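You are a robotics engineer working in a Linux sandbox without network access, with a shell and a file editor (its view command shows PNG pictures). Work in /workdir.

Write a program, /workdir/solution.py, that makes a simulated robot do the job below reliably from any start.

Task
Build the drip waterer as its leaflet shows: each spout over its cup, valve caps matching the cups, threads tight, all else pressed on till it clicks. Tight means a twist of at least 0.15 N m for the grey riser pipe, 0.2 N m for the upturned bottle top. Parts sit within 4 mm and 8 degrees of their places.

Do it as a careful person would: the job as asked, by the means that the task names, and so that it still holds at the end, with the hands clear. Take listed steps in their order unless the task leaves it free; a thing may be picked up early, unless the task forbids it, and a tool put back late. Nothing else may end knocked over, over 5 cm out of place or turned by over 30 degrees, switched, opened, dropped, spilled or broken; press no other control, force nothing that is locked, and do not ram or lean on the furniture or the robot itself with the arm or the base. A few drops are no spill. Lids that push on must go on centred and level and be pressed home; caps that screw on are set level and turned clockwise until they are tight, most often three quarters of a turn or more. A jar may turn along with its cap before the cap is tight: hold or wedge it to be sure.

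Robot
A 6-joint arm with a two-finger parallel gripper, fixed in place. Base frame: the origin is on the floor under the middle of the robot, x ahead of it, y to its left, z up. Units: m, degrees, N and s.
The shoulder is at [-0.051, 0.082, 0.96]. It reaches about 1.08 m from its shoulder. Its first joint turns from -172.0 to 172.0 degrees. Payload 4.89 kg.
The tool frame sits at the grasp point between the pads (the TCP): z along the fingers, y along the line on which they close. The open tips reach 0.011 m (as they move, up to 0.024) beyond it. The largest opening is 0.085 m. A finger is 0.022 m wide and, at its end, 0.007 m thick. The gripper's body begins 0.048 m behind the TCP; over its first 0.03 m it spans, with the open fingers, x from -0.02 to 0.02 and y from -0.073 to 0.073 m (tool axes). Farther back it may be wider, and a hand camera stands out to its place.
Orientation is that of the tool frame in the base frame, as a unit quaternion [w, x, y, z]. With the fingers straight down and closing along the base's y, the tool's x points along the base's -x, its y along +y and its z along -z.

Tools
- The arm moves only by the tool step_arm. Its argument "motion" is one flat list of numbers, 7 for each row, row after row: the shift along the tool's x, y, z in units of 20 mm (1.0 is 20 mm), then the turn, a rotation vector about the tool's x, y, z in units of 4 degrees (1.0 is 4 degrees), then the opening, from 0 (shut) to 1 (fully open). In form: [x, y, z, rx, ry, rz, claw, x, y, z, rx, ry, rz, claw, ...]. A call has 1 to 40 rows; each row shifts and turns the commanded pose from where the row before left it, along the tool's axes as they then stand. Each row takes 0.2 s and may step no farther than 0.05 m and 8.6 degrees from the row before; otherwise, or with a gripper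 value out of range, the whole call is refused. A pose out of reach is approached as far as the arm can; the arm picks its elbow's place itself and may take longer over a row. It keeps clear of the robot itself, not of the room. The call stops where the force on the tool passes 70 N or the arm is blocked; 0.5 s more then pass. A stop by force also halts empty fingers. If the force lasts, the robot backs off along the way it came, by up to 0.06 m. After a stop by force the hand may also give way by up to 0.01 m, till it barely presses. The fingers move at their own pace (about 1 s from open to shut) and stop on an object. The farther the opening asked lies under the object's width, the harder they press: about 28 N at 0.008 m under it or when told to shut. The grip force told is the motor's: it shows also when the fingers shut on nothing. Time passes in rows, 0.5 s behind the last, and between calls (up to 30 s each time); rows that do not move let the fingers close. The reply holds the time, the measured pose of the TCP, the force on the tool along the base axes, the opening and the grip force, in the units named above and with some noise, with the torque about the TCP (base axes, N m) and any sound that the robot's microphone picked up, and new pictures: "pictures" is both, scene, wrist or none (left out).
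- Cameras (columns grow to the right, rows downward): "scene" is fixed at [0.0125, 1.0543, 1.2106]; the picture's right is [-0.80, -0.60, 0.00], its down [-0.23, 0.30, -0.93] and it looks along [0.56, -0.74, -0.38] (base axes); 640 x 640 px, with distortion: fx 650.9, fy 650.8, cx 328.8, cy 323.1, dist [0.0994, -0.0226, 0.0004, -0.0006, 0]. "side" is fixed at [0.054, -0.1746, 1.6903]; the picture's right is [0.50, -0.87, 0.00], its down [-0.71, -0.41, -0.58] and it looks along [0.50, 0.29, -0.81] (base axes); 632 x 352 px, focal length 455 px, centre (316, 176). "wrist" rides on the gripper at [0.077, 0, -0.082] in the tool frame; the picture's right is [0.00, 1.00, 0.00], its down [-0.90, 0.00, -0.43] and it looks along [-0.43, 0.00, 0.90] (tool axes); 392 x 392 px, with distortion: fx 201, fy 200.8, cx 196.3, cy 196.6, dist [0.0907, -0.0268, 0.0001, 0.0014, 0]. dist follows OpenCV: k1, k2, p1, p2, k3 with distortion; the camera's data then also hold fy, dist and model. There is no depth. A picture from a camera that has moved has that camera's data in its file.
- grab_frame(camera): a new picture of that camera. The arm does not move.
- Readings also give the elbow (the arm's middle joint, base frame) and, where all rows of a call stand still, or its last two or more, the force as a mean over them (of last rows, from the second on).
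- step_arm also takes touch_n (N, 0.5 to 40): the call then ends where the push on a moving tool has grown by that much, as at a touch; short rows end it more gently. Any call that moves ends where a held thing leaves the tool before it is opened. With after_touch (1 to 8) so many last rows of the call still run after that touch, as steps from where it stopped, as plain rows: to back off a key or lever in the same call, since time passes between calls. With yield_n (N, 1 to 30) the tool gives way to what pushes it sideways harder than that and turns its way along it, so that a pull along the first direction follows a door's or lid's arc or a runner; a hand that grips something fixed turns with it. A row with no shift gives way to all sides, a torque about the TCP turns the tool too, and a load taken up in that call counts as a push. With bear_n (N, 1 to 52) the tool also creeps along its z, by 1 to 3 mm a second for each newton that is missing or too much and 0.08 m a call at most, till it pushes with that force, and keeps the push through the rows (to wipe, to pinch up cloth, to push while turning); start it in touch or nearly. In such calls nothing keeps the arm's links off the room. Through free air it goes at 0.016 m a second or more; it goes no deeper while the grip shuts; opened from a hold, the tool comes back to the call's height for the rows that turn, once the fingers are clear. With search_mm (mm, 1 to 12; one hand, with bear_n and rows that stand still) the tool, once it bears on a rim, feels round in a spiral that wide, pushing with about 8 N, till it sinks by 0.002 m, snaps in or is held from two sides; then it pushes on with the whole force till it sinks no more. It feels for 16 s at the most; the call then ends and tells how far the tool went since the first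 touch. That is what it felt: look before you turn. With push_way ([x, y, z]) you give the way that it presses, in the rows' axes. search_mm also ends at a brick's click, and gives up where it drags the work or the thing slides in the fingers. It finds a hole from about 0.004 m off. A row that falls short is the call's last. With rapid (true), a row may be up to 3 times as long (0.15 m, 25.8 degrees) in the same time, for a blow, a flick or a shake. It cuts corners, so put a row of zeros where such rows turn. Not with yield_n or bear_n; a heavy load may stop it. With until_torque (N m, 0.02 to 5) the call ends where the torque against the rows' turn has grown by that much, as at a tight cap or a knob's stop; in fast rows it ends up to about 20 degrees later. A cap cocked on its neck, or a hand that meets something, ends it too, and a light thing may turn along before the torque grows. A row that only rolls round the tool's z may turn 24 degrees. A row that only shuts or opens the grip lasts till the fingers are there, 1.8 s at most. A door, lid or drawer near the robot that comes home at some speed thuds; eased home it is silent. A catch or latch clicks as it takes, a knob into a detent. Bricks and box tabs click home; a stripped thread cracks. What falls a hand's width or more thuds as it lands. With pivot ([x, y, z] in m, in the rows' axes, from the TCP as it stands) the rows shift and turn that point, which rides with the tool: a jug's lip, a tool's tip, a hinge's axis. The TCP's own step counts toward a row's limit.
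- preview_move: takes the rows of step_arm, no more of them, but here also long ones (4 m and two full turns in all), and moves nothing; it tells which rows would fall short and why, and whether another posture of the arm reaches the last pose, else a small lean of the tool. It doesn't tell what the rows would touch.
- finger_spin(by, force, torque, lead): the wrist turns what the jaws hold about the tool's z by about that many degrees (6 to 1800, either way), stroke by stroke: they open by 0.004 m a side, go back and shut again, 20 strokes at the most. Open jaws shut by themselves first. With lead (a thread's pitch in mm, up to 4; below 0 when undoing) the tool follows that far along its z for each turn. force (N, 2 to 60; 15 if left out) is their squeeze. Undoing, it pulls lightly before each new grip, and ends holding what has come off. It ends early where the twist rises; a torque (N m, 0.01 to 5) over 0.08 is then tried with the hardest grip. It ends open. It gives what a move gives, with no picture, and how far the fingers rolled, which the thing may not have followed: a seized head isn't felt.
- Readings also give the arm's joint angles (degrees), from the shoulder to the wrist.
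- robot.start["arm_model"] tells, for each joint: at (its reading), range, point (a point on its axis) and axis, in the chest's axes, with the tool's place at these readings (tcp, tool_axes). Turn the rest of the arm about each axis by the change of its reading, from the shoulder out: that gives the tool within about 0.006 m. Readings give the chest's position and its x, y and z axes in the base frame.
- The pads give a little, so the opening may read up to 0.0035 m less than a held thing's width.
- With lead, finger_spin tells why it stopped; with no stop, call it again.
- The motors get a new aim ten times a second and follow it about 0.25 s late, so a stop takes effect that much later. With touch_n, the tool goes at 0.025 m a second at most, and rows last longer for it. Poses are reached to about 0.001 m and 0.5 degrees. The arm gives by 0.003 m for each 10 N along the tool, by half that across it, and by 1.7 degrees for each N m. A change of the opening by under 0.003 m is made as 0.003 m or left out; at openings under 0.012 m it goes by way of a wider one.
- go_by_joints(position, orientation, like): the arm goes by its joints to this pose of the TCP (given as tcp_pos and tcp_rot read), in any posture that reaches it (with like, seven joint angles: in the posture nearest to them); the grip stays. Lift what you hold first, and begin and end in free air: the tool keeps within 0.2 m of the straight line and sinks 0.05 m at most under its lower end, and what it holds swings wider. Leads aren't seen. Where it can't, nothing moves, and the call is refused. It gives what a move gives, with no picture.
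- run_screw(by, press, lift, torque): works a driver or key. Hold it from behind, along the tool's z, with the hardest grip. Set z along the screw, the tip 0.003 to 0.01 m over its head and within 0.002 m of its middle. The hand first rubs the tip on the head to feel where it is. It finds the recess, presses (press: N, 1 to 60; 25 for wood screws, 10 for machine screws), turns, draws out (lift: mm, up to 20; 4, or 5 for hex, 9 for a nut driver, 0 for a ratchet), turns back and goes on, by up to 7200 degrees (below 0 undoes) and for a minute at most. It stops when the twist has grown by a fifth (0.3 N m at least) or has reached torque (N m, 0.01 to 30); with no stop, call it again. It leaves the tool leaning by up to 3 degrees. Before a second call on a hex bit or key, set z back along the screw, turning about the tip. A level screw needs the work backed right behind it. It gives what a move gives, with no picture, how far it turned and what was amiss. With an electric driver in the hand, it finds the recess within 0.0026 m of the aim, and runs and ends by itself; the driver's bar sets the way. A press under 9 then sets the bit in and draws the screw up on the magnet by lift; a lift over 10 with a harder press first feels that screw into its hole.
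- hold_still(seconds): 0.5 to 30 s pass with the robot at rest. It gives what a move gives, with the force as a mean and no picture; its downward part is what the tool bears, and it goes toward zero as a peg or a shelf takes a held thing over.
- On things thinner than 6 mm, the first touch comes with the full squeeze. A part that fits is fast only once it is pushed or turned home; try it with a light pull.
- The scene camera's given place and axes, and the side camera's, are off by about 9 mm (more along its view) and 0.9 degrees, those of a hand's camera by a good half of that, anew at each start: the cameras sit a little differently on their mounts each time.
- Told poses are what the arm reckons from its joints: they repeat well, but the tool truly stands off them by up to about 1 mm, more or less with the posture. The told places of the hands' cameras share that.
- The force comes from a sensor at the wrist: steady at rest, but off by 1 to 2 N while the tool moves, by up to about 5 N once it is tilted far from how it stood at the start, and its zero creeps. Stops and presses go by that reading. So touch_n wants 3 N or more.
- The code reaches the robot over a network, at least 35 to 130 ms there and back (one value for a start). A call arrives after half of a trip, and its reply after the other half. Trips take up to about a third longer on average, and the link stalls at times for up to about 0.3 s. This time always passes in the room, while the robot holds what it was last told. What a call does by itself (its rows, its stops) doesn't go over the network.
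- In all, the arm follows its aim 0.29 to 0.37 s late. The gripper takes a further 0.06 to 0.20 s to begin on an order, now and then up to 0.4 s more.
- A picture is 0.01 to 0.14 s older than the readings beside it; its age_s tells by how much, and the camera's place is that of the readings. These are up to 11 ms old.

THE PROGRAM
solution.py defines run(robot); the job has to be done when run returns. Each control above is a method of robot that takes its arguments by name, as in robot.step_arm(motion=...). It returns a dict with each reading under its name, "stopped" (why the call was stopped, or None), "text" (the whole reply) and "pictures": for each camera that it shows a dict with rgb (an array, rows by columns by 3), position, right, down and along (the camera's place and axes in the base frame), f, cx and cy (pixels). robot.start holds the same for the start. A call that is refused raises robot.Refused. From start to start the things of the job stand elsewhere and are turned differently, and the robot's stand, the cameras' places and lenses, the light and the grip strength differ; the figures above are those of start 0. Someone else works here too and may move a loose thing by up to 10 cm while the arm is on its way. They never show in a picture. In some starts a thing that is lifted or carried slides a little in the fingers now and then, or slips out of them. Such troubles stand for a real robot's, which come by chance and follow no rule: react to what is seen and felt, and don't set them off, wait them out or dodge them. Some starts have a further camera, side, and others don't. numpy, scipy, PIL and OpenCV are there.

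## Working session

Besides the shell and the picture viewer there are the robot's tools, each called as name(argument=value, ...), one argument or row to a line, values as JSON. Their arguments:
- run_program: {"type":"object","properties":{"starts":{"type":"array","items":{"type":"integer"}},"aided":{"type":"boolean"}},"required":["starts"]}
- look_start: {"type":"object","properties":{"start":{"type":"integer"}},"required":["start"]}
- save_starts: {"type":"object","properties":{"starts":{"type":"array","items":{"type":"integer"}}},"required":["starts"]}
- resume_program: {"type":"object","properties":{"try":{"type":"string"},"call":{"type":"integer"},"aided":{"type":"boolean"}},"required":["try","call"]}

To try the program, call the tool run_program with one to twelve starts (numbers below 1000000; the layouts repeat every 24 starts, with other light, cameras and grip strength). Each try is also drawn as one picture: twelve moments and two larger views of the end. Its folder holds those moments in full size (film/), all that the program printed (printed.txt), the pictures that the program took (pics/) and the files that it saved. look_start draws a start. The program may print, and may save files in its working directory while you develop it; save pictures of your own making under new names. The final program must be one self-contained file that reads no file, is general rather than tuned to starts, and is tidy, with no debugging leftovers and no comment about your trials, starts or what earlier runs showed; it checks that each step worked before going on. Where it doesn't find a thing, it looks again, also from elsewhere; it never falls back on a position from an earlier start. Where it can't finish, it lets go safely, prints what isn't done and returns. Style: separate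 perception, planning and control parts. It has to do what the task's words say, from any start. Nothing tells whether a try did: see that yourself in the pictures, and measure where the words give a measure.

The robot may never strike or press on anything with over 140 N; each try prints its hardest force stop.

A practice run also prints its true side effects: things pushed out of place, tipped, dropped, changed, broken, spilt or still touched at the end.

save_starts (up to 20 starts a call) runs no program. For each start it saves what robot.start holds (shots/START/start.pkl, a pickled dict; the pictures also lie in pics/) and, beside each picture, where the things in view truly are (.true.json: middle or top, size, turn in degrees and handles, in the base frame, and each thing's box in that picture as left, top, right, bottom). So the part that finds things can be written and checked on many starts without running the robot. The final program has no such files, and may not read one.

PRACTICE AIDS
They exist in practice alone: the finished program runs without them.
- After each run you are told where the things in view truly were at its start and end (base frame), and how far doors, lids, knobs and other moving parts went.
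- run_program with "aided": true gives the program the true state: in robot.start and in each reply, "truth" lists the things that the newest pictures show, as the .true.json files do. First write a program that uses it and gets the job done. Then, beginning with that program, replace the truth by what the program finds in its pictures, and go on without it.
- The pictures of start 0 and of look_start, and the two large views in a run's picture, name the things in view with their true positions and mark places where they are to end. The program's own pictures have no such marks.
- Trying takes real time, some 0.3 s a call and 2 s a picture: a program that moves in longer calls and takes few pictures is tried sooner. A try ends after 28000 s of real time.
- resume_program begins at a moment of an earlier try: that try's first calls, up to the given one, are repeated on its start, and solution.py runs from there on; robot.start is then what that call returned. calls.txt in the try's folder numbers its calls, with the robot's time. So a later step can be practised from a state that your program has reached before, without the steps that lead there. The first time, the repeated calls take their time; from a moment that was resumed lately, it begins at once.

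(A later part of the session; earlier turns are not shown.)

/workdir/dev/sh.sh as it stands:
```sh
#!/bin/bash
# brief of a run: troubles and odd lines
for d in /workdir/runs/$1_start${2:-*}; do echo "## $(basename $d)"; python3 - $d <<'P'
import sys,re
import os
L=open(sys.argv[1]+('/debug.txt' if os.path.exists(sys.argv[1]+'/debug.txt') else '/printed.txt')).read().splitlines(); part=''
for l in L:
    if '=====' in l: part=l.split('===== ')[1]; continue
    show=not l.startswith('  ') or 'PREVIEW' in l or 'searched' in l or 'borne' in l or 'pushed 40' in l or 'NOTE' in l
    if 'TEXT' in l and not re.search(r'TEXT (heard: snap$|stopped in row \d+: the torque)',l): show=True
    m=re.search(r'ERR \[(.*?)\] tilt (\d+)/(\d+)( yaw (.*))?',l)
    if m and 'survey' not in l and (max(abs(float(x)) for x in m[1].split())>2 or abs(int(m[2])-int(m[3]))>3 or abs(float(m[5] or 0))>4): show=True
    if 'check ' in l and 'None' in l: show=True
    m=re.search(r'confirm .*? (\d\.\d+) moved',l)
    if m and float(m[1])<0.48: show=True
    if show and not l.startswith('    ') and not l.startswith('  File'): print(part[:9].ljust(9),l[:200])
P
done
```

```bash
cd /workdir && cat src/f_plan.py && cat src/g_control.py
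```

```text
# ======================================================================================
# Planning
# ======================================================================================

HOVER, BACK_OFF, LIFT, RELEASE = 0.04, 0.06, 0.03, 0.010
CARRY_HEIGHT, TRAVEL_HEIGHT = 0.018, 0.13
STROKE_STEP, MOST_TURNING = 8, 2200
YAWS = (0, 180, 90, -90, 45, -45, 135, -135)


def cheapest(options, *stages):
    """Yields (cost, option) by rising cost. Each stage adds to the cost, and is reckoned only when needed."""
    heap = sorted((cost, index, 0, option) for index, (cost, option) in enumerate(options))
    while heap:
        cost, index, stage, option = heapq.heappop(heap)
        if stage == len(stages):
            yield cost, option
        elif (cost := cost + stages[stage](option)) < np.inf:
            heapq.heappush(heap, (cost, index, stage + 1, option))


def line(a, b, step=0.025):
    distance, angle = gap(a, b)
    count = int(max(distance / step, angle / 7)) + 1
    return [blend(a, b, (i + 1) / count) for i in range(count)]


def swing(a, b, step=0.032):
    """A path round the robot's first joint that turns the tool as evenly moving joints would."""
    qa, qb = joints_for(a), joints_for(b)
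    if qa is None or qb is None:
        return None
    start, end = (np.array([heading(p), np.hypot(*p[:2]), p[2]]) for p in (a[:3, 3] - SHOULDER, b[:3, 3] - SHOULDER))

    def poses(count):
        path = []
        for share in np.arange(1, count + 1) / count:
            bearing, radius, z = start + share * (end - start)
            pose = arm_frames(qa + share * (qb - qa))[-1]
            pose[:3, 3] = SHOULDER + apply(turn(Z, bearing), [radius, 0, z])
            path.append(pose)
        return path

    rough = [a, *poses(8)]
    largest = np.max([gap(p, q) for p, q in zip(rough, rough[1:])], axis=0)
    return poses(int(8 * max(largest / [step, 230 * step])) + 1)


class Space:
    """Tells how far the robot, with what it carries, keeps from the obstacles."""

    def __init__(self, obstacles, opening, part=None, hold=None):
        self.obstacles, self.spheres, self.loaded = obstacles, hand_spheres(round(opening * 1000)), part is not None
        if self.loaded:
            self.spheres = np.r_[self.spheres, np.c_[apply(hold, part.kind.spheres[:, :3]), part.kind.spheres[:, 3]]]

    def hand_gaps(self, tool):
        near = self.obstacles.near(apply(tool, -0.05 * Z), 0.22)
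        return (near.distances(apply(tool, self.spheres[:, :3])) - self.spheres[:, 3]).min(axis=1)

    def gaps(self, tool):
        """The gaps to the obstacles near the hand and the arm's least gap; negative if out of reach."""
        q = joints_for(tool)
        if q is None:
            return np.array([-1.0])
        arm = arm_spheres(q)
        return np.r_[self.hand_gaps(tool), (self.obstacles.distance(arm[:, :3]) - arm[:, 3]).min() - 0.005]

    def crowding(self, *tools):
        """A cost that grows as the gaps shrink, and is infinite where the robot does not fit."""
        cost = 0.0
        for tool in tools:
            gaps = self.gaps(tool)
            if gaps.min() < 0.0015:
                return np.inf
            cost += (np.maximum(1 - gaps / 0.014, 0) ** 2).sum()
        return cost

    def is_clear(self, path, margin):
        return path is not None and all(self.gaps(tool).min() > margin for tool in path)

    def margin(self, tool):
        """The gap that a way from or to that pose has to keep."""
        return min(0.012, self.gaps(tool).min() - 0.002)

    def bridge(self, start, across, end):
        """The path from start to end by way of the poses across, or None if it is not clear."""
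        up, down, margins = line(start, across[0]), line(across[-1], end), (self.margin(start), self.margin(end))
        legs = (across, max(min(margins), 0.004)), (up, margins[0]), (down, margins[1])
        return [*up, *across, across[-1], *down] if all(self.is_clear(*leg) for leg in legs) else None

    def sagged(self, start, across, end, floor):
        """The poses across, let down as near to the floor and the obstacles as a gentle slope allows."""
        drops = []
        for tool in across:
            drop, most = 0.0, bottom(self.spheres, tool) - floor
            while drop < most and (room := self.hand_gaps(raised(tool, -drop)).min(initial=1) - CARRY_HEIGHT) > 0.002:
                drop += room
            drops.append(min(drop, most))
        for i, pose in ((0, start), (-1, end)):
            drops[i] = min(drops[i], across[i][2, 3] - pose[2, 3])
        index = np.arange(len(across))
        drops = (drops + 0.014 * np.maximum(np.abs(index - index[:, None]) - 1, 0)).min(axis=1)
        return [raised(tool, -drop) for tool, drop in zip(across, drops)]

    def routes(self, start, end, floor):
        """Clear paths that rise, swing above the floor and come down again, the lowest first. A load keeps low."""
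        if self.gaps(end).min() < 0:
            return
        if gap(start, end)[0] < 0.05 and self.is_clear(swing(start, end), min(self.margin(start), self.margin(end))):
            yield swing(start, end)
        detours = itertools.product((0, 0.03, 0.06, 0.1, 0.15, 0.21, 0.27, 0.33), (0, 0.06, 0.14, 0.25))
        for rise, pull in sorted(detours, key=lambda detour: detour[0] + detour[1] * (1 + self.loaded)):
            vias = []
            for pose in (start, end):
                out = (pose[:3, 3] - SHOULDER) * [1, 1, 0]
                inward = -unit(out) * np.clip(np.linalg.norm(out) - 0.5, -pull / 2, pull)
                vias.append(shift(*inward + max(floor + rise - bottom(self.spheres, pose), 0) * Z) @ pose)
            across = swing(*vias, 0.016 if self.loaded else 0.032)
            if across and (path := self.bridge(start, across := [vias[0], *across], end)):
                yield self.loaded and self.bridge(start, self.sagged(start, across, end, floor), end) or path


class Grasp:
    """A way to hold a part: the tool's pose in the part's frame, and the openings of the fingers.

    Either the fingertips go past that height on the part's axis by depth, or, to keep them off the table where the
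    part lies, only the corners of the pads bite past its axis by that much, and cover it evenly about that height.
    """

    def __init__(self, height, width, depth, play, bearing, lean, bite=None):
        self.key, self.bearing, self.lean = (height, depth, play, lean, bite), bearing, lean
        self.width, self.opening = width, min(width + 2 * play, MAX_OPENING)
        aside = 0.0
        if bite:
            sine, cosine = abs(np.sin(np.radians(lean))), np.cos(np.radians(lean))
            along_tip, along_side = min(bite * sine / abs(cosine), PAD_WIDTH * sine), bite * abs(cosine) / sine
            height += np.sign(cosine) * (along_tip - along_side - PAD_WIDTH * sine) / 2
            aside, depth = np.sign(lean) * (PAD_WIDTH / 2 * abs(cosine) - bite), 0.0
        self.tool = flat(0, 0, height, bearing) @ shift(aside) @ FLIP @ turn(Y, lean) @ shift(z=depth - tip_reach(width))

    def fits(self, kind):
        """Whether nothing but the pads comes near the part itself."""
        return all(Space(kind.solids, opening).hand_gaps(self.tool).min() > 0.0014
                   for opening in (self.width + 0.008, self.opening))


def is_handy(part, pose):
    """Whether the part, taken at that pose, is held exactly enough to go straight to its place."""
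    return pose[2, 2] > 0.98 or part.kind in (PIPE, BOTTLE, STRAINER)


def posture_cost(tool):
    """Upright hands with the wrist in mid range are the most exact."""
    q = joints_for(tool)
    return (angle_between(tool[:3, 2], -Z) / 45) ** 2 + 0.3 * (q[5] / 170) ** 2 + max(25 - q[2], 0) / 20


def holding_cost(tool):
    """A part sits best between fingers that close along a level line."""
    return posture_cost(tool) + 3 * abs(tool[2, 1])


class Planner:
    """Chooses viewpoints, grasps and places in the scene as it is known."""

    def __init__(self, scene, ignored=None):
        self.scene, self.ignored = scene, ignored

    def obstacles(self, *without):
        return Solids.join([self.scene.room, self.scene.solids(self.ignored, *without)])

    def viewpoints(self, thing, target, distance, yaw, pitch):
        """Tool poses from which the camera sees the target, those nearest to the wish first."""
        space, screen = Space(self.obstacles(), MAX_OPENING), self.obstacles(thing)
        sight = apply(turn(Y, -12), Z)
        wishes = itertools.product(range(-180, 180, 20), range(-45, 31, 15), (0, 0.04, 0.1))
        for turned, pitched, farther in sorted(wishes, key=lambda w: abs(w[0]) + abs(w[1] - pitch) * 1.5 + 400 * w[2]):
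            facing = turn(Z, heading(target - SHOULDER) + yaw + turned) @ FLIP @ turn(Y, pitched)
            tool = shift(*target - apply(facing, CAMERA_MOUNT[:3, 3] + (distance + farther) * sight)) @ facing
            eye = apply(tool, CAMERA_MOUNT[:3, 3])
            if space.gaps(tool).min() > 0.02 and not screen.hide(target[None] + 0.03 * unit(eye - target), eye)[0]:
                yield tool

    def grasps(self, part, pose):
        """The grasps of the part at that pose that the arm can reach from above, with their costs."""
        sides, leans = range(0, 360, 15), (0, 12, 24, 36, 50) if pose[2, 2] > 0 else (180, 145, 130)
        holds = [(0.2 * rank, grip, None) for rank, grip in enumerate(part.kind.grips)]
        if abs(pose[2, 2]) < 0.9:
            sides = heading(pose[2, :3]) + np.array([0, -8, 8, -16, 16, -24, 24])
            leans = (20, 35, 45, 55, 70, 90, 110, 125, 145, 160)
            slim = dict.fromkeys(grip[:2] for grip in part.kind.grips if grip[1] < 0.023)
            holds += [(0.2 * rank + cost, (*grip, 0), bite)
                      for rank, grip in enumerate(slim) for cost, bite in ((0.4, 0.007), (0.8, 0.0045))]
        for (cost, grip, bite), side, lean, sign, play in itertools.product(holds, sides, leans, (1, -1), (0.008, 0.004)):
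            grasp = Grasp(*grip, play, side + 90 * (1 - sign), sign * lean, bite)
            tool = pose @ grasp.tool
            if tool[2, 2] < -0.5 and (lean or sign > 0) and joints_for(tool) is not None:
                misses = sum(np.less(gap(tool, missed), (0.005, 10)).all() for missed in part.missed)
                yield cost + 0.8 * (play < 0.008) + 2 * misses + holding_cost(tool), grasp

    def settings(self, part, goal, hold, opening):
        """The tool poses that set the held part at its goal, with their costs, the best first."""
        obstacles = self.obstacles(part)
        hand, loaded = Space(obstacles, opening), Space(obstacles, opening, part, hold)
        tools = [goal @ turn(Z, spin) @ inverse(hold) for spin in (range(0, 360, 15) if part.kind.symmetric else [0])]
        return cheapest(((holding_cost(tool), tool) for tool in tools
                         if tool[2, 2] < -0.4 and joints_for(tool) is not None),
                        lambda tool: hand.crowding(tool, tool @ shift(z=-BACK_OFF)) + loaded.crowding(raised(tool, HOVER)))

    def picks(self, part, pose, *stages):
        """The grasps that can take the part from that pose, the best first; the stages add further costs."""
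        obstacles = self.obstacles(part)

        def approach(grasp):
            return Space(obstacles, grasp.opening).crowding(pose @ grasp.tool, pose @ grasp.tool @ shift(z=-BACK_OFF))

        def lift(grasp):
            if not grasp.fits(part.kind):
                return np.inf
            return Space(obstacles, grasp.width).crowding(pose @ grasp.tool, raised(pose @ grasp.tool, LIFT))

        return cheapest(self.grasps(part, pose), *stages[:-1], approach, lift, *stages[-1:])

    def transfers(self, part, pose, goal):
        """The grasps that can take the part from the pose to the goal, the best first."""
        costs = {}

        def least(grasp):
            return (grasp.lean / 45) ** 2 if goal[2, 2] > 0.9 else 0.0

        def setting(grasp):
            key = grasp.key if part.kind.symmetric else (grasp.key, grasp.bearing)
            if key not in costs:
                costs[key] = next(self.settings(part, goal, inverse(grasp.tool), grasp.width + RELEASE), [np.inf])[0]
            return costs[key] - least(grasp)

        return self.picks(part, pose, lambda grasp: least(grasp) if least(grasp) < 2.2 else np.inf, setting)

    def transfer_cost(self, part, pose, goal):
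        return next(self.transfers(part, pose, goal), [np.inf])[0]

    def effort(self, part, without=None):
        """The cost of moving the part to its goal or else to a stopover, if need be without some other part."""
        planner = Planner(self.scene, without)
        straight = planner.transfer_cost(part, part.pose, self.scene.goal(part)) if is_handy(part, part.pose) else np.inf
        return straight if straight < 5 else min(5 + next(planner.picks(part, part.pose), [10])[0], straight)

    def in_the_way(self, part):
        """The loose parts that should be moved first: those that could roll away, then one that crowds the hand."""
        places = [part.centre, self.scene.goal(part)[:3, 3]]
        near = [other for other in self.scene.parts if other.pose is not None and other is not part
                and not other.fixed and other.kind is not SPOUT and other.solids.distance(places).min() < 0.12]
        yield from [other for other in near
                    if self.scene.is_perched(other) and other.solids.distance([part.centre])[0] < 0.06]
        if near and (effort := self.effort(part)) > 4:
            eased, other = min(((self.effort(part, other), other) for other in near), key=first)
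            if eased < effort - 2:
                yield other

    def free_spots(self, part):
        """Points of the table that are far from other things and easy to reach, the best first."""
        scene = self.scene
        points = PlanView([], scene.low + 0.07, scene.high - 0.07, 0.02).grid.reshape(-1, 3) + scene.level * Z
        room = np.minimum(scene.solids(part).distance(points + 0.01 * Z), 0.13)
        costs = -room + 0.25 * np.abs(np.linalg.norm((points - SHOULDER)[:, :2], axis=1) - 0.6)
        costs += 0.03 * np.linalg.norm(points - scene.base.centre, axis=1)
        spots = []
        for index in np.argsort(costs):
            if room[index] > part.kind.radius + 0.012 and all(np.linalg.norm(points[index] - spot) > 0.08 for spot in spots):
                spots.append(points[index])
        return spots[:4]

    def resting_places(self, part):
        """Poses in which the part can be left on free spots of the table, last of them tilted as it now is."""
        kind = part.kind
        rests = [rest for rest, _, _ in kind.rests if rest[2, 3] < 0.005 or rest[2, 2] < 0.9]
        if abs(part.pose[2, 2]) < 0.9 or kind is SPOUT:
            centred = shift(*-part.centre[:2], -bottom(kind.spheres, part.pose)) @ part.pose
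            rests.append(turn(Z, -heading(centred[:3, 2])) @ centred)
        for spot, rest in itertools.product(self.free_spots(part), rests):
            for yaw in [0] if kind.symmetric and rest[2, 2] > 0.9 else YAWS:
                yield flat(*spot, heading(spot - SHOULDER) + yaw) @ rest

    def stopovers(self, part):
        """Poses, with their joints, at which a part that can't go straight to its goal can be taken anew.

        A spout can only stand on its stem, though turned any way. Failing all else, the part is laid down elsewhere.
        """
        goal = self.scene.goal(part)
        places = [(goal @ turn(Z, yaw), part.joint._replace(force=4)) for yaw in YAWS if part.kind is SPOUT]
        places += [(pose, ON_TABLE) for pose in self.resting_places(part) if part.kind is not SPOUT or pose[2, 2] < 0.9]
        handy = [place for place in places if is_handy(part, place[0])][:16]
        others = [place for place in places if not is_handy(part, place[0])][:32]
        for index, (pose, joint) in enumerate(handy + others) if next(self.picks(part, part.pose), None) else ():
            if self.transfer_cost(part, part.pose, pose) < np.inf:
                if index >= len(handy) or self.transfer_cost(part, pose, goal) < np.inf:
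                    yield pose, joint

    def spout_rank(self, spout, goal):
        """How early a loose spout should go: first one on the base, then the easy ones, last those fallen or lost."""
        if spout.pose is None or spout.failures > 2 and gap(spout.pose, goal)[0] > 0.01:
            return 40 + spout.failures
        if self.scene.base.solids.distance([spout.centre * [1, 1, 0] + self.scene.level * Z])[0] < 0.01:
            return np.linalg.norm(spout.pose[:3, 3] - goal[:3, 3]) - 1
        return min(self.transfer_cost(spout, spout.pose, goal), 20) if is_handy(spout, spout.pose) else 30

    def pressings(self, part):
        """Tool poses with the shut fingertips on the top of the part, the best first."""
        space = Space(self.obstacles(part), 0)
        tools = [part.pose @ Grasp(part.kind.top, 0, 0, 0, bearing, lean).tool
                 for bearing in range(0, 360, 15) for lean in (0, -10, 10)]
        return cheapest(((posture_cost(tool) + 20 * (1 + tool[2, 2]), tool) for tool in tools if joints_for(tool) is not None),
                        lambda tool: space.crowding(tool, raised(tool, 0.02)))

    def base_grips(self):
        """Grasps of the base by its last spout fitting, with the fingers closing along its length, the best first."""
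        base = self.scene.base
        grasps = [Grasp(0.036, 0.017, 0.008, 0.008, bearing, lean) for bearing in (90, -90) for lean in (0, -15, 15)]
        tools = [(base.pose @ shift(STATIONS[-1], SPOUT_ROW) @ grasp.tool, grasp) for grasp in grasps]
        return cheapest(((posture_cost(tool), (tool, grasp)) for tool, grasp in tools if joints_for(tool) is not None),
                        lambda option: Space(self.obstacles(base), option[1].opening).crowding(option[0]))

    def strokes(self, part):
        """The longest run of tool poses that turns the part clockwise about its own axis, and their opening."""
        width = part.kind.grips[0][1]
        best, opening = [], width + 0.018
        space = Space(self.obstacles(part), opening)
        upright = shift(*part.pose[:3, 3])
        for lean in (0, 15, -15, 30, -30, 45, -45):
            tools = [upright @ Grasp(part.kind.top - 0.025, width, 0.012, 0, -bearing, lean).tool
                     for bearing in range(0, 360, STROKE_STEP)]
            rolls = [joints_for(tool)[5] if space.gaps(tool).min() > 0.006 else None for tool in tools]
            run = []
            for i in list(range(len(tools))) * 2:
                joined = rolls[i] is not None and rolls[i - 1] is not None and abs(rolls[i] - rolls[i - 1]) < 90
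                run = run + [tools[i]] if joined else []
                best = max(best, run[:38], key=len)
            if len(best) * STROKE_STEP >= 100 - abs(lean):
                break
        return best, opening


# ======================================================================================
# Control
# ======================================================================================

LONGEST_ROW = (0.048, 8.4)


class Trouble(Exception):
    """A step did not work as planned; the job looks again and tries anew."""


class Arm:
    """The robot's controls in terms of poses. It tracks the commanded pose, to which rows are relative."""

    def __init__(self, robot):
        self.robot, self.reading = robot, robot.start
        self.offsets = []
        self.note_offset(robot.start["pictures"]["wrist"])
        self.aim, self.asked, self.sounds = self.pose, MAX_OPENING, []

    def note_offset(self, picture):
        """The told place of the camera gives the tool's place more finely than its own reading."""
        tool = told_pose(picture) @ inverse(CAMERA_MOUNT)
        self.offsets.append(tool[:3, 3] - self.reading["tcp_pos"])

    @property
    def pose(self):
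        w, x, y, z = self.reading["tcp_rot"]
        pose = shift(*(self.reading["tcp_pos"] + np.median(self.offsets, axis=0)))
        pose[:3, :3] = Rotation.from_quat([x, y, z, w]).as_matrix()
        return pose

    @property
    def opening(self):
        return float(np.clip(self.reading["opening"], 0, MAX_OPENING))

    @property
    def clicked(self):
        """Whether a click was heard since the sounds were cleared, and nothing came off after it."""
        return [sound for sound in self.sounds if sound in ("snap", "pop")][-1:] == ["snap"]

    def rows(self, poses):
        steps = [inverse(a) @ b for a, b in zip([self.aim, *poses], poses)]
        return [float(v) for step in steps
                for v in (*step[:3, 3] / 0.02, *rotation_vector(step) / 4, self.asked / MAX_OPENING)]

    def send(self, poses, **options):
        """One call of at most 40 rows; tells whether it ran to its end."""
        try:
            self.reading = self.robot.step_arm(motion=self.rows(poses), **options)
        except self.robot.Refused as refusal:
            raise Trouble(f"the move was refused ({refusal})") from refusal
        text = self.reading["text"]
        self.sounds += [sound for line in text.splitlines() if line.startswith("heard")
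                        for sound in ("snap", "pop", "thud", "crack") if sound in line]
        finished = not self.reading["stopped"] and "out of reach" not in text
        if not finished or "bear_n" in options:
            self.aim = self.pose
        else:
            self.aim = poses[-1] if options else blend(poses[-1], self.pose, 0.25)
        return finished

    def follow(self, poses, **options):
        poses = [pose for a, b in zip([self.aim, *poses], poses)
                 for pose in (line(a, b) if np.greater(gap(a, b), LONGEST_ROW).any() else [b])]
        return all(self.send(poses[i:i + 40], **options) for i in range(0, len(poses), 40))

    def reaches(self, poses):
        """Asks the robot whether it can follow the poses without meeting itself."""
        sparse = poses[::-max(2, -(-len(poses) // 40))][::-1]
        try:
            return "fall short" not in self.robot.preview_move(motion=self.rows(sparse))["text"]
        except self.robot.Refused:
            return True

    def grip(self, opening):
        self.asked = float(np.clip(opening, 0, MAX_OPENING))
        self.send([self.aim])
        return self.opening

    def photograph(self):
        picture = self.robot.grab_frame(camera="wrist")["pictures"]["wrist"]
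        self.note_offset(picture)
        return picture
```

```bash
cd /workdir && cat dev/r1.sh; for s in 121 137; do echo "######## $s"; bash dev/r1.sh 029 $s 170 | head -70; done
```

```text
#!/bin/bash
# first round only
dev/sh.sh $1 $2 | awk '/^review/{n++} n<1' | grep -v "searched for\|PREVIEW\|stops so far: [0-9]*, the hardest at [0-9]* N$" | cut -c1-${3:-165}
######## 121
## 029_start121
white cup   336s #201 confirm white cup 0.55 moved [0.0024 0.0015 0.    ] ERR [ 2.3  0.2 -0.5] tilt 0/0 yaw 0.4
red valve red valve cap: the fingers did not get hold of it
red valve   374s #226 confirm red valve cap 0.0 moved [-0.0011 -0.0014  0.    ] ERR [15.5 96.3  0. ] tilt 0/0
white val   597s #350 pushed 40 [0.707  0.1158 0.81  ] []
white val   600s #351 borne [0.707  0.1157 0.8096] [] [-10.9, 1.6, 51.7]
white val white valve cap: it does not click
white val   629s #369 pushed 40 [0.7062 0.1152 0.8101] []
white val   632s #370 borne [0.7062 0.1151 0.8097] [] [-12.1, 1.1, 51.7]
white val white valve cap: it does not click
white val   661s #388 pushed 40 [0.7063 0.1149 0.8102] []
white val   663s #389 borne [0.7064 0.1149 0.8098] [] [-13.2, -0.7, 51.2]
white val white valve cap: it does not click
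white val   693s #407 pushed 40 [0.7067 0.1153 0.8101] []
white val   695s #408 borne [0.7067 0.1153 0.8097] [] [-12.0, 1.0, 52.1]
white val white valve cap: it does not click
white val   725s #426 pushed 40 [0.7065 0.1154 0.8102] []
white val   727s #427 borne [0.7065 0.1154 0.8098] [] [-14.0, -0.1, 52.2]
white val white valve cap: it does not click
red cup's   799s #464 confirm red cup's spout 0.48 moved [-0.0027  0.0003  0.    ] ERR [ 2.  -2.6  1. ] tilt 0/4 yaw 3.6
red cup's   822s #473 confirm red cup's spout 0.3 moved [ 0.0043 -0.0107  0.0069] ERR [  41.9 -108.1   -6.9] tilt 154/4 yaw 97.9
red cup's   856s #482 confirm red cup's spout 0.35 moved [-0.0015 -0.0007 -0.0002] ERR [-14.4  -5.1  -2.5] tilt 31/4 yaw 178.6
red cup's   907s #500 confirm red cup's spout 0.27 moved [-0.0008 -0.0004 -0.0006] ERR [-12.6 -22.5 -13.3] tilt 145/4 yaw -69.6
red cup's   942s #509 confirm red cup's spout 0.28 moved [-0.0112  0.0094 -0.0124] ERR [ 31.1 -43.6 -22.4] tilt 130/4 yaw 57.6
red cup's   1028s #548 confirm red cup's spout 0.25 moved [0.0006 0.0025 0.0053] ERR [-73.9 -99.9 -27.1] tilt 92/4 yaw 179.2
red cup's   1071s #557 confirm red cup's spout 0.32 moved [-0.0003 -0.0066 -0.0067] ERR [ -77.4 -166.8  -25.1] tilt 158/4 yaw -77.6
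red cup's   1190s #635 confirm red cup's spout 0.31 moved [ 0.0021 -0.0027 -0.0085] ERR [-81.7 -42.  -29.9] tilt 50/4 yaw -56.8
red cup's   1232s #644 confirm red cup's spout 0.32 moved [ 0.0058  0.0103 -0.0236] ERR [ -76.1 -114.9  -44. ] tilt 73/4 yaw -11.5
red cup's   1252s #647 check red cup's spout [0. 0. 0.] ERR [ 2.  -2.6  1. ] tilt 0/4 yaw 3.6
red cup's   1266s #654 pushed 40 [0.6722 0.3409 0.8192] ['snap']
yellow cu   1334s #690 confirm yellow cup's spout 0.48 moved [-0.0017 -0.0001  0.    ] ERR [ 3.8 -4.4  1. ] tilt 0/5 yaw 8.6
yellow cu   1359s #699 confirm yellow cup's spout 0.35 moved [ 0.0016 -0.0063  0.0086] ERR [  46.1 -102.6  -18.7] tilt 149/5 yaw 84.0
yellow cu   1398s #708 confirm yellow cup's spout 0.31 moved [0.0026 0.0079 0.0086] ERR [ 43.4 -39.4 -16.5] tilt 155/0 yaw -84.3
yellow cu   1425s #718 pushed 40 [0.6716 0.2658 0.8194] ['snap']
blue cup'   1466s #741 check base [0. 0. 0.] ERR [-1.5  8.8 -0.5] tilt 0/0 yaw 1.0
blue cup'   1537s #778 confirm blue cup's spout 0.25 moved [-0.001   0.0011  0.    ] ERR [24.   8.4 34. ] tilt 0/90 yaw 127.4
blue cup'   1562s #787 confirm blue cup's spout 0.39 moved [-0.0004 -0.      0.0012] ERR [1.2 1.7 3.4] tilt 92/90 yaw 87.4
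blue cup'   1597s #796 confirm blue cup's spout 0.33 moved [ 0.0184 -0.0015  0.0037] ERR [ 34.7  30.6 -17.6] tilt 135/0 yaw -47.5
blue cup'   1654s #814 confirm blue cup's spout 0.31 moved [ 0.0037  0.0003 -0.005 ] ERR [-4.3 11.2 19. ] tilt 108/90 yaw 167.3
blue cup'   1696s #823 confirm blue cup's spout 0.29 moved [0.0048 0.0059 0.004 ] ERR [ 90.7 -62.8 -17.9] tilt 38/90 yaw -126.7
blue cup'   1779s #862 confirm blue cup's spout 0.29 moved [-0.0099 -0.0015  0.015 ] ERR [-51.7 -26.9  15.9] tilt 48/90 yaw 17.1
blue cup'   1822s #871 confirm blue cup's spout 0.2 moved [ 0.0108  0.0078 -0.0235] ERR [-73.  -26.3 -29. ] tilt 92/0 yaw 177.0
blue cup'   1950s #949 confirm blue cup's spout 0.3 moved [ 0.0148  0.0146 -0.0313] ERR [-77.3  10.5 -34.8] tilt 92/0 yaw 9.3
blue cup'   1992s #958 confirm blue cup's spout 0.29 moved [-0.0024  0.0005 -0.0094] ERR [-56.   16.2   4.3] tilt 59/90 yaw 101.8
blue cup' blue cup's spout: it does not stand on its stem
blue cup'   2021s #968 confirm blue cup's spout 0.46 moved [-0.0009 -0.      0.001 ] ERR [ 8.7 -2.9 16. ] tilt 86/90 yaw 84.1
blue cup'   2043s #977 confirm blue cup's spout 0.41 moved [-0.0009 -0.0017  0.0026] ERR [0.9 3.4 5.7] tilt 83/90 yaw 85.3
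blue cup'   2077s #986 confirm blue cup's spout 0.32 moved [0.0167 0.008  0.0064] ERR [28.7  1.7  5.8] tilt 149/0 yaw -72.6
blue cup'   2127s #1004 confirm blue cup's spout 0.11 moved [ 0.0016  0.     -0.0012] ERR [ 31.6  37.2 -21.6] tilt 146/0 yaw -24.3
blue cup'   2167s #1013 confirm blue cup's spout 0.29 moved [ 0.0183 -0.0264 -0.0367] ERR [ 93.  -74.6 -46. ] tilt 14/90 yaw -142.6
blue cup'   2253s #1052 confirm blue cup's spout 0.3 moved [-0.0003  0.0148 -0.0129] ERR [-70.5  14.9 -41.2] tilt 35/0 yaw 104.2
blue cup'   2296s #1061 confirm blue cup's spout 0.35 moved [ 0.0034  0.0038 -0.0035] ERR [-50.  -30.9  11.6] tilt 36/90 yaw 35.2
blue cup'   2416s #1139 confirm blue cup's spout 0.3 moved [ 0.0161  0.0072 -0.025 ] ERR [-51.4  15.3 -21.2] tilt 92/90 yaw 133.7
blue cup'   2459s #1148 confirm blue cup's spout 0.33 moved [ 0.0075  0.0042 -0.021 ] ERR [-51.8  68.4 -14.5] tilt 62/90 yaw -168.6
blue cup' blue cup's spout: there is no way to take it
blue cup'   2504s #1158 confirm blue cup's spout 0.49 moved [ 0.0007  0.0001 -0.0006] ERR [ 9.2 -2.6 15.3] tilt 86/90 yaw 83.8
blue cup'   2525s #1167 confirm blue cup's spout 0.41 moved [ 0.0015 -0.0037 -0.0021] ERR [ 0.8 -0.6  4.8] tilt 75/90 yaw 92.3
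blue cup'   2555s #1176 confirm blue cup's spout 0.33 moved [0.0071 0.0018 0.0092] ERR [18.3 14.7 25.8] tilt 107/0 yaw -35.7
blue cup'   2602s #1206 elsewhere blue cup's spout 0.45 ERR [-54.3  31.   28.4] tilt 92/90 yaw 137.6
blue cup'   2631s #1215 confirm blue cup's spout 0.34 moved [ 0.0082 -0.0031 -0.0206] ERR [-53.   34.6  17.1] tilt 82/90 yaw 100.9
blue cup' blue cup's spout: there is no way to take it
blue cup'   2692s #1235 TEXT stopped in row 6: the held thing left the tool; the commanded pose is now the measured one
blue cup' blue cup's spout: it slipped out of the fingers
blue cup'   2708s #1245 confirm blue cup's spout 0.12 moved [-0.0017  0.0062  0.0016] ERR [ 7.1 45.6 49.2] tilt 0/93 yaw 118.5
blue cup'   2723s #1254 confirm blue cup's spout 0.6 moved [0.0002 0.     0.0001] ERR [ 0.6 -0.8 -0.1] tilt 94/93 yaw 172.0
blue cup'   2732s #1257 check blue cup's spout [0. 0. 0.] ERR [ 0.6 -0.8 -0.1] tilt 94/93 yaw 172.0
blue cup'   2740s #1264 TEXT stopped in row 10: the held thing left the tool; the commanded pose is now the measured one
blue cup' blue cup's spout: it slipped out of the fingers
white cup   2759s #1274 confirm white cup's spout 0.61 moved [ 0.0033 -0.0197  0.0001] ERR [ 0.7 -1.   0.3] tilt 95/93 yaw 164.9
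white cup   2770s #1277 check white cup's spout [ 0.4 -0.2  0. ] ERR [ 1.4 -1.5  0.3] tilt 95/93 yaw 164.4
######## 137
## 029_start137
red valve   364s #224 pushed 40 [0.6241 0.3869 0.809 ] ['snap']
red cup's   584s #353 confirm red cup's spout 0.48 moved [-0.0023 -0.0002  0.    ] ERR [ 1.1 -1.3  1. ] tilt 0/5 yaw -0.2
red cup's   604s #362 confirm red cup's spout 0.56 moved [-0.0004  0.0004 -0.0004] ERR [-1.4 -1.  -0.4] tilt 0/5 yaw -0.4
red cup's red cup's spout: it does not stand on its stem
red cup's   652s #381 confirm red cup's spout 0.57 moved [-0.0045 -0.0002 -0.0009] ERR [-1.1 -1.2  0.1] tilt 0/5 yaw -0.4
red cup's red cup's spout: it does not stand on its stem
red cup's   703s #400 confirm red cup's spout 0.55 moved [-0.0044 -0.0001 -0.0016] ERR [-1.  -1.1 -0.5] tilt 0/5 yaw -0.3
red cup's red cup's spout: it does not stand on its stem
yellow cu   829s #464 confirm yellow cup's spout 0.49 moved [-0.0019 -0.0004  0.    ] ERR [ 1.6 -5.6  1. ] tilt 0/5 yaw 8.3
yellow cu   852s #473 confirm yellow cup's spout 0.29 moved [ 0.0009 -0.0026  0.0081] ERR [  32.8 -124.8   -6.9] tilt 149/5 yaw 95.7
blue cup'   962s #527 confirm blue cup's spout 0.45 moved [-0.0016 -0.0013  0.    ] ERR [ 1.6 -0.6  1. ] tilt 0/5 yaw 0.4
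blue cup'   985s #536 confirm blue cup's spout 0.3 moved [ 0.0022  0.0127 -0.0077] ERR [ 46.2  25.7 -20.1] tilt 147/5 yaw 100.4
blue cup'   1023s #545 confirm blue cup's spout 0.35 moved [0.0133 0.0017 0.0105] ERR [ 42.7 -52.8 -13.3] tilt 153/5 yaw 91.1
blue cup'   1075s #563 confirm blue cup's spout 0.24 moved [-0.0011 -0.0036  0.003 ] ERR [ 35.5 -17.2 -47.4] tilt 21/0 yaw -4.8
blue cup'   1112s #572 confirm blue cup's spout 0.25 moved [-0.0076  0.0073 -0.0029] ERR [ 88.1  50.9 -29.9] tilt 92/0 yaw -37.5
blue cup'   1192s #611 confirm blue cup's spout 0.31 moved [ 0.0067 -0.0015 -0.0235] ERR [-70.5  24.3 -30.1] tilt 54/5 yaw 120.9
blue cup'   1234s #620 confirm blue cup's spout 0.24 moved [0.0351 0.0066 0.0009] ERR [-45.8  20.8  -9.9] tilt 142/0 yaw 178.8
blue cup'   1356s #701 confirm blue cup's spout 0.15 moved [-0.0012 -0.0012  0.0019] ERR [-92.9  29.6 -28. ] tilt 92/0 yaw -124.0
blue cup'   1398s #710 confirm blue cup's spout 0.21 moved [-0.0005  0.0013  0.01  ] ERR [-95.9   7.5   1.8] tilt 77/5 yaw 27.9
blue cup'   1416s #713 check blue cup's spout [0. 0. 0.] ERR [ 1.6 -0.6  1. ] tilt 0/5 yaw 0.4
blue cup'   1429s #720 pushed 40 [0.5809 0.2371 0.8181] ['snap']
white cup   1464s #743 check base [ 0.2 -0.5  0. ] ERR [-0.8  7.6 -0.5] tilt 0/0 yaw 0.3
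white cup   1519s #773 check base [ 0.7 -0.9  0. ] ERR [-0.3  7.2 -0.5] tilt 0/0 yaw 0.1
white cup   1604s #821 check base [ 0.4 -0.4  0. ] ERR [-0.6  7.7 -0.5] tilt 0/0 yaw 0.2
white cup   1705s #876 confirm white cup's spout 0.21 moved [-0.0022  0.0017  0.    ] ERR [ 34.  -30.4  56. ] tilt 0/49 yaw 14.5
white cup   1725s #885 confirm white cup's spout 0.42 moved [0.0022 0.0054 0.0062] ERR [-2.7  9.6 -6.8] tilt 41/49 yaw 24.7
white cup white cup's spout: it does not stand on its stem
white cup   1746s #895 confirm white cup's spout 0.57 moved [-0.001   0.0094  0.0127] ERR [-0.9  1.4 -2.8] tilt 45/49 yaw 23.9
white cup white cup's spout: there is no way to take it
white cup   1774s #905 confirm white cup's spout 0.63 moved [ 0.0015 -0.0056  0.0055] ERR [-0.1 -0.8 -0.3] tilt 49/49 yaw 22.5
white cup   1810s #935 elsewhere white cup's spout 0.38 ERR [ 22.9 -26.9 -16.4] tilt 133/0 yaw 90.2
white cup   1848s #944 confirm white cup's spout 0.29 moved [-0.006  -0.0073 -0.0137] ERR [ 26.8 -28.2 -22.2] tilt 123/0 yaw 96.5
white cup white cup's spout: there is no way to take it
white cup   1870s #954 confirm white cup's spout 0.63 moved [ 0.0003 -0.0003 -0.0006] ERR [ 0.2 -0.9 -1. ] tilt 48/49 yaw 21.8
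white cup white cup's spout: there is no way to take it
white cup   1894s #964 confirm white cup's spout 0.64 moved [-0.0004  0.0003  0.0007] ERR [-0.3 -0.8 -0.2] tilt 49/49 yaw 22.4
white cup white cup's spout: there is no way to take it
drain cap   1936s #985 check base [0. 0. 0.] ERR [-1.   8.1 -0.5] tilt 0/0 yaw 0.7
drain cap   1989s #1015 check base [0.4 1.2 0. ] ERR [-0.6  9.3 -0.5] tilt 0/0 yaw 0.3
drain cap   2047s #1047 TEXT stops so far: 1, the hardest at 70 N | stopped in row 20: the force on the tool passed its limit at 70 N (the readings are from after the sto
drain cap drain cap: it is not there to be pressed
drain cap   2074s #1063 confirm drain cap 0.23 moved [0.0003 0.0128 0.0031] ERR [-63.5 -44.8  40.5] tilt 90/90
drain cap   2172s #1107 check base [0. 0. 0.] ERR [-1.   8.1 -0.5] tilt 0/0 yaw 0.7
drain cap   2225s #1137 check base [0.4 1.2 0. ] ERR [-0.6  9.3 -0.5] tilt 0/0 yaw 0.3
drain cap   2282s #1169 TEXT stops so far: 2, the hardest at 70 N | stopped in row 18: the force on the tool passed its limit at 70 N (the readings are from after the sto
drain cap drain cap: it is not there to be pressed
drain cap   2309s #1185 confirm drain cap 0.29 moved [ 0.0045  0.0055 -0.0063] ERR [-99.4  55.6  41.2] tilt 0/90
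drain cap   2497s #1266 check drain cap None NONE
drain cap drain cap: it is no longer where it was
drain cap   2511s #1276 confirm drain cap 0.0 moved [ 0.009  -0.0072 -0.01  ] ERR [ 87.1 -49.3  -0.5] tilt 0/90
drain cap   2658s #1343 check base [0.8 1.2 0. ] ERR [-0.2  9.3 -0.5] tilt 0/0 yaw 0.2
drain cap   2710s #1373 check base [0. 0. 0.] ERR [-1.   8.1 -0.5] tilt 0/0 yaw 0.7
drain cap   2792s #1421 check base [0.5 0.5 0. ] ERR [-0.5  8.6 -0.5] tilt 0/0 yaw 0.3
drain cap drain cap: it does not slide onto its seat
drain cap   2922s #1493 check base [0. 0. 0.] ERR [-1.   8.1 -0.5] tilt 0/0 yaw 0.7
drain cap   2975s #1523 check base [0.5 1.  0. ] ERR [-0.5  9.2 -0.5] tilt 0/0 yaw 0.3
drain cap drain cap: it is not there to be pressed
riser pip   3086s #1583 check base [0. 0. 0.] ERR [-1.   8.1 -0.5] tilt 0/0 yaw 0.7
riser pip   3127s #1610 check base None NONE
riser pip   3199s #1658 check base [0. 0. 0.] ERR [-1.   8.1 -0.5] tilt 0/0 yaw 0.7
riser pip riser pipe: it does not slide onto its seat
riser pip riser pipe: it does not slide onto its seat
riser pip   3644s #1923 check base [0. 0. 0.] ERR [-1.   8.1 -0.5] tilt 0/0 yaw 0.7
riser pip   3684s #1950 check base [ 0.5 -1.2  0. ] ERR [-0.5  7.  -0.5] tilt 0/0 yaw 0.3
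riser pip   3757s #1998 check base [ 0.5 -0.5  0. ] ERR [-0.5  7.6 -0.5] tilt 0/0 yaw 0.2
riser pip riser pipe: it does not slide onto its seat
riser pip riser pipe: it does not slide onto its seat
riser pip riser pipe: it does not slide onto its seat
```

```bash
cd /workdir && bash dev/sh.sh 029 121 >/dev/null; grep -n "" runs/029_start121/debug.txt | sed -n '/===== white valve cap/,+32p' | head -60 | cut -c1-200; grep -n "heard" runs/029_start121/debug.txt | head -20 | cut -c1-200; ls runs/029_start121; cat dev/hooks.py
```

```text
98:  542s #320 ===== white valve cap
99:  554s #329 confirm white valve cap 0.75 moved [-0.0002  0.0002  0.    ] ERR [ 1.5 -0.9  0. ] tilt 0/0
100:  560s #331 grasp (0.012, 0.004, 0.008, 0, None) 15
101:  560s #332 checked 0.68 0.75 0.6
102:  560s #332 check white valve cap [0. 0. 0.] ERR [ 1.5 -0.9  0. ] tilt 0/0
103:  574s #340 checked 0.57 0.58 0.2
104:  574s #340 check base [-0.2  0.   0. ] ERR [ 1.3 -0.2 -0.5] tilt 0/0 yaw -0.0
105:  582s #342 lowered [0.8 0.4 2.2] [0.1, 0.0, 1.0]
106:  582s #343 TEXT heard: snap
107:  591s #348 top [ 0.   0.6 -0.8]
108:  594s #349 pushed 22 [0.7065 0.1157 0.81  ] []
109:  597s #350 pushed 40 [0.707  0.1158 0.81  ] []
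110:  600s #351 borne [0.707  0.1157 0.8096] [] [-10.9, 1.6, 51.7]
111:white valve cap: it does not click
112:  605s #354 ===== white valve cap
113:  616s #363 ends 0.2 0.01
114:  616s #363 confirm white valve cap 0.76 moved [-0.001  -0.0003 -0.0009] ERR [ 0.9 -0.1 -0.7] tilt 0/0
115:  623s #367 top [-0.2  0.1  0.2]
116:  626s #368 pushed 22 [0.7058 0.115  0.8101] []
117:  629s #369 pushed 40 [0.7062 0.1152 0.8101] []
118:  632s #370 borne [0.7062 0.1151 0.8097] [] [-12.1, 1.1, 51.7]
119:white valve cap: it does not click
120:  637s #373 ===== white valve cap
121:  648s #382 ends 0.2 0.01
122:  648s #382 confirm white valve cap 0.76 moved [-0.     -0.0001 -0.0002] ERR [ 0.9 -0.2 -0.8] tilt 0/0
123:  655s #386 top [ 0.1 -0.   0.4]
124:  657s #387 pushed 22 [0.7059 0.1147 0.8102] []
125:  661s #388 pushed 40 [0.7063 0.1149 0.8102] []
126:  663s #389 borne [0.7064 0.1149 0.8098] [] [-13.2, -0.7, 51.2]
127:white valve cap: it does not click
128:  669s #392 ===== white valve cap
129:  680s #401 ends 0.2 0.01
130:  680s #401 confirm white valve cap 0.78 moved [0.0001 0.0001 0.    ] ERR [ 1.  -0.1 -0.8] tilt 0/0
136:  701s #411 ===== white valve cap
137:  712s #420 ends 0.2 0.01
138:  712s #420 confirm white valve cap 0.76 moved [-0.0002 -0.0002  0.0005] ERR [ 0.8 -0.3 -0.3] tilt 0/0
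139:  719s #424 top [ 0.4  0.6 -0.2]
140:  721s #425 pushed 22 [0.706  0.1152 0.8102] []
141:  725s #426 pushed 40 [0.7065 0.1154 0.8102] []
142:  727s #427 borne [0.7065 0.1154 0.8098] [] [-14.0, -0.1, 52.2]
143:white valve cap: it does not click
144:  733s #430 ===== red cup's spout
145:  748s #439 confirm red cup's spout 0.69 moved [-0.0001  0.0002  0.    ] ERR [ 0.6 -1.2 -0.5] tilt 0/1 yaw -0.7
146:  755s #441 grasp (0.037, 0.006, 0.008, 12, None) 210
147:  755s #442 checked 0.55 0.57 0.5
148:  755s #442 check red cup's spout [0. 0. 0.] ERR [ 0.6 -1.2 -0.5] tilt 0/1 yaw -0.7
149:  773s #451 checked 0.67 0.67 0.3
150:  773s #451 check base [-0.2  0.2  0. ] ERR [ 1.3 -0.  -0.5] tilt 0/0 yaw 0.0
151:  773s #451 in hand [-0.2  1.   0.9  0.7] 0.58 1.7
152:  783s #453 lowered [-0.4  0.1  0.8] [-0.6, -0.4, 4.7]
153:  799s #464 confirm red cup's spout 0.48 moved [-0.0027  0.0003  0.    ] ERR [ 2.  -2.6  1. ] tilt 0/4 yaw 3.6
154:  799s #464 searched for red cup's spout 0.46 [[0.491, -0.041, -0.87], [0.651, 0.27, 0.856]]
155:  822s #473 confirm red cup's spout 0.3 moved [ 0.0043 -0.0107  0.0069] ERR [  41.9 -108.1   -6.9] tilt 154/4 yaw 97.9
156:  822s #473 searched for red cup's spout 0.33 [[0.467, 0.179, 0.866], [0.575, 0.332, 0.783]]
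157:  856s #482 confirm red cup's spout 0.35 moved [-0.0015 -0.0007 -0.0002] ERR [-14.4  -5.1  -2.5] tilt 31/4 yaw 178.6
158:  881s #491 searched for red cup's spout 0.37 [[0.268, 0.513, -0.816], [0.619, 0.269, 0.838]]
159:  907s #500 confirm red cup's spout 0.27 moved [-0.0008 -0.0004 -0.0006] ERR [-12.6 -22.5 -13.3] tilt 145/4 yaw -69.6
160:  907s #500 searched for red cup's spout 0.39 [[0.578, -0.411, -0.705], [0.664, 0.338, 0.846]]
161:  942s #509 confirm red cup's spout 0.28 moved [-0.0112  0.0094 -0.0124] ERR [ 31.1 -43.6 -22.4] tilt 130/4 yaw 57.6
162:  993s #539 searched for red cup's spout 0.48 [[-0.013, 0.987, 0.161], [0.558, 0.187, 0.816]]
68:  428s #255 TEXT heard: snap
81:  480s #286 TEXT heard: snap
94:  538s #318 TEXT heard: snap
106:  582s #343 TEXT heard: snap
174:  1262s #654 TEXT heard: snap
196:  1421s #718 TEXT heard: snap
300:  2890s #1339 TEXT heard: snap
313:  2945s #1371 TEXT heard: snap
384:  3414s #1563 TEXT heard: snap
calls.txt
debug.txt
film
film.png
log.pkl
pics
printed.txt
solution.py


# ---- development hooks
import pickle, time, traceback
np.set_printoptions(precision=4, suppress=True, linewidth=250, legacy='1.25')
LOG, TRUTH, STATE, MAXPICS = [], [], {}, 420
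OUT = open('debug.txt', 'w', buffering=1); say = print
def print(*a): say(*a, file=OUT)
def DEBUG(*a): print('  %.0fs #%d' % (STATE['job'].arm.reading['time_s'], STATE['calls']), *a)
def SNAP(scout):
    if STATE['aided']: scout.look()
def true_centre(thing, pose):
    n = thing.name
    key = {'riser pipe': 'pipe', 'drain cap': 'drain', 'bottle top': 'bottle'}.get(n, n)
    if n.endswith('cup'): key = n.split()[0] + ' succ'
    if n.endswith('spout'): key = 'spout'
    c = [t for t in TRUTH if key in t['name']]
    mine = apply(pose, {'succ': [0.009, 0, 0.037], 'spout': [0.0285, 0, 0.055], 'base': [0, 0, 0.029]}.get(key.split()[-1], thing.kind.centre))
    return (min(c, key=lambda t: np.linalg.norm(t['centre'] - mine)) if c else None), mine
def ERR(thing, pose):
    if pose is None: return 'NONE'
    t, mine = true_centre(thing, pose)
    if t is None: return ''
    yaw = '' if thing.kind.symmetric else ' yaw %.1f' % wrap(heading(pose[:3, 0]) - t['yaw'] + 90 * (thing.kind is SPOUT))
    return 'ERR %s tilt %.0f/%d%s' % (((mine - t['centre']) * 1000).round(1), angle_between(pose[:3, 2], Z), t['tilt'], yaw)
class Spy:
    def __init__(s, robot): s.r, s.start, s.Refused = robot, robot.start, robot.Refused
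    def __getattr__(s, name):
        def call(**k):
            r = getattr(s.r, name)(**k); STATE['calls'] += 1
            if name == 'grab_frame':
                TRUTH[:] = r.get('truth') or []; j = STATE['job']
                if len(LOG) > MAXPICS: raise KeyboardInterrupt
                import sys
                f = sys._getframe(); names = []
                while f: names.append(f.f_code.co_name); f = f.f_back
                LOG.append(dict(call=STATE['calls'], by=names[3:7], picture=r['pictures']['wrist'], opening=j.arm.opening, truth=list(TRUTH), poses=[t.pose for t in j.scene.things],
                                correction=j.scout.camera.correction, hold=j.hand.hold, held=j.hand.part and j.hand.part.name, table=(j.scene.level, j.scene.low, j.scene.high)))
            elif name == 'preview_move':
                if 'short' in r['text']: DEBUG('PREVIEW', r['text'][:200])
            else:
                extra = [l for l in r['text'].splitlines() if l.split(':')[0] not in ('time_s', 'tcp_pos', 'tcp_rot', 'ft_force', 'torque', 'opening', 'finger_force', 'joint angles', 'elbow', 'chest position', 'chest axes', 'mean force') and not l.startswith('joints allow') and 'changed by as much' not in l]
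                if extra: DEBUG('TEXT', ' | '.join(extra)[:300])
            return r
        return call
def run(robot):
    t0 = time.time(); STATE.update(calls=0, aided='truth' in robot.start)
    job = STATE['job'] = Job(Spy(robot))
    try: job.run()
    except BaseException: print(traceback.format_exc())
    pickle.dump(LOG, open('log.pkl', 'wb'))
    for f in (print, say): f('END', [p.name for p in job.scene.parts if not p.fixed], 'robot %.0fs real %.0fs cpu %.0fs pics %d' % (job.arm.reading['time_s'], time.time() - t0, time.process_time(), len(LOG)))
```

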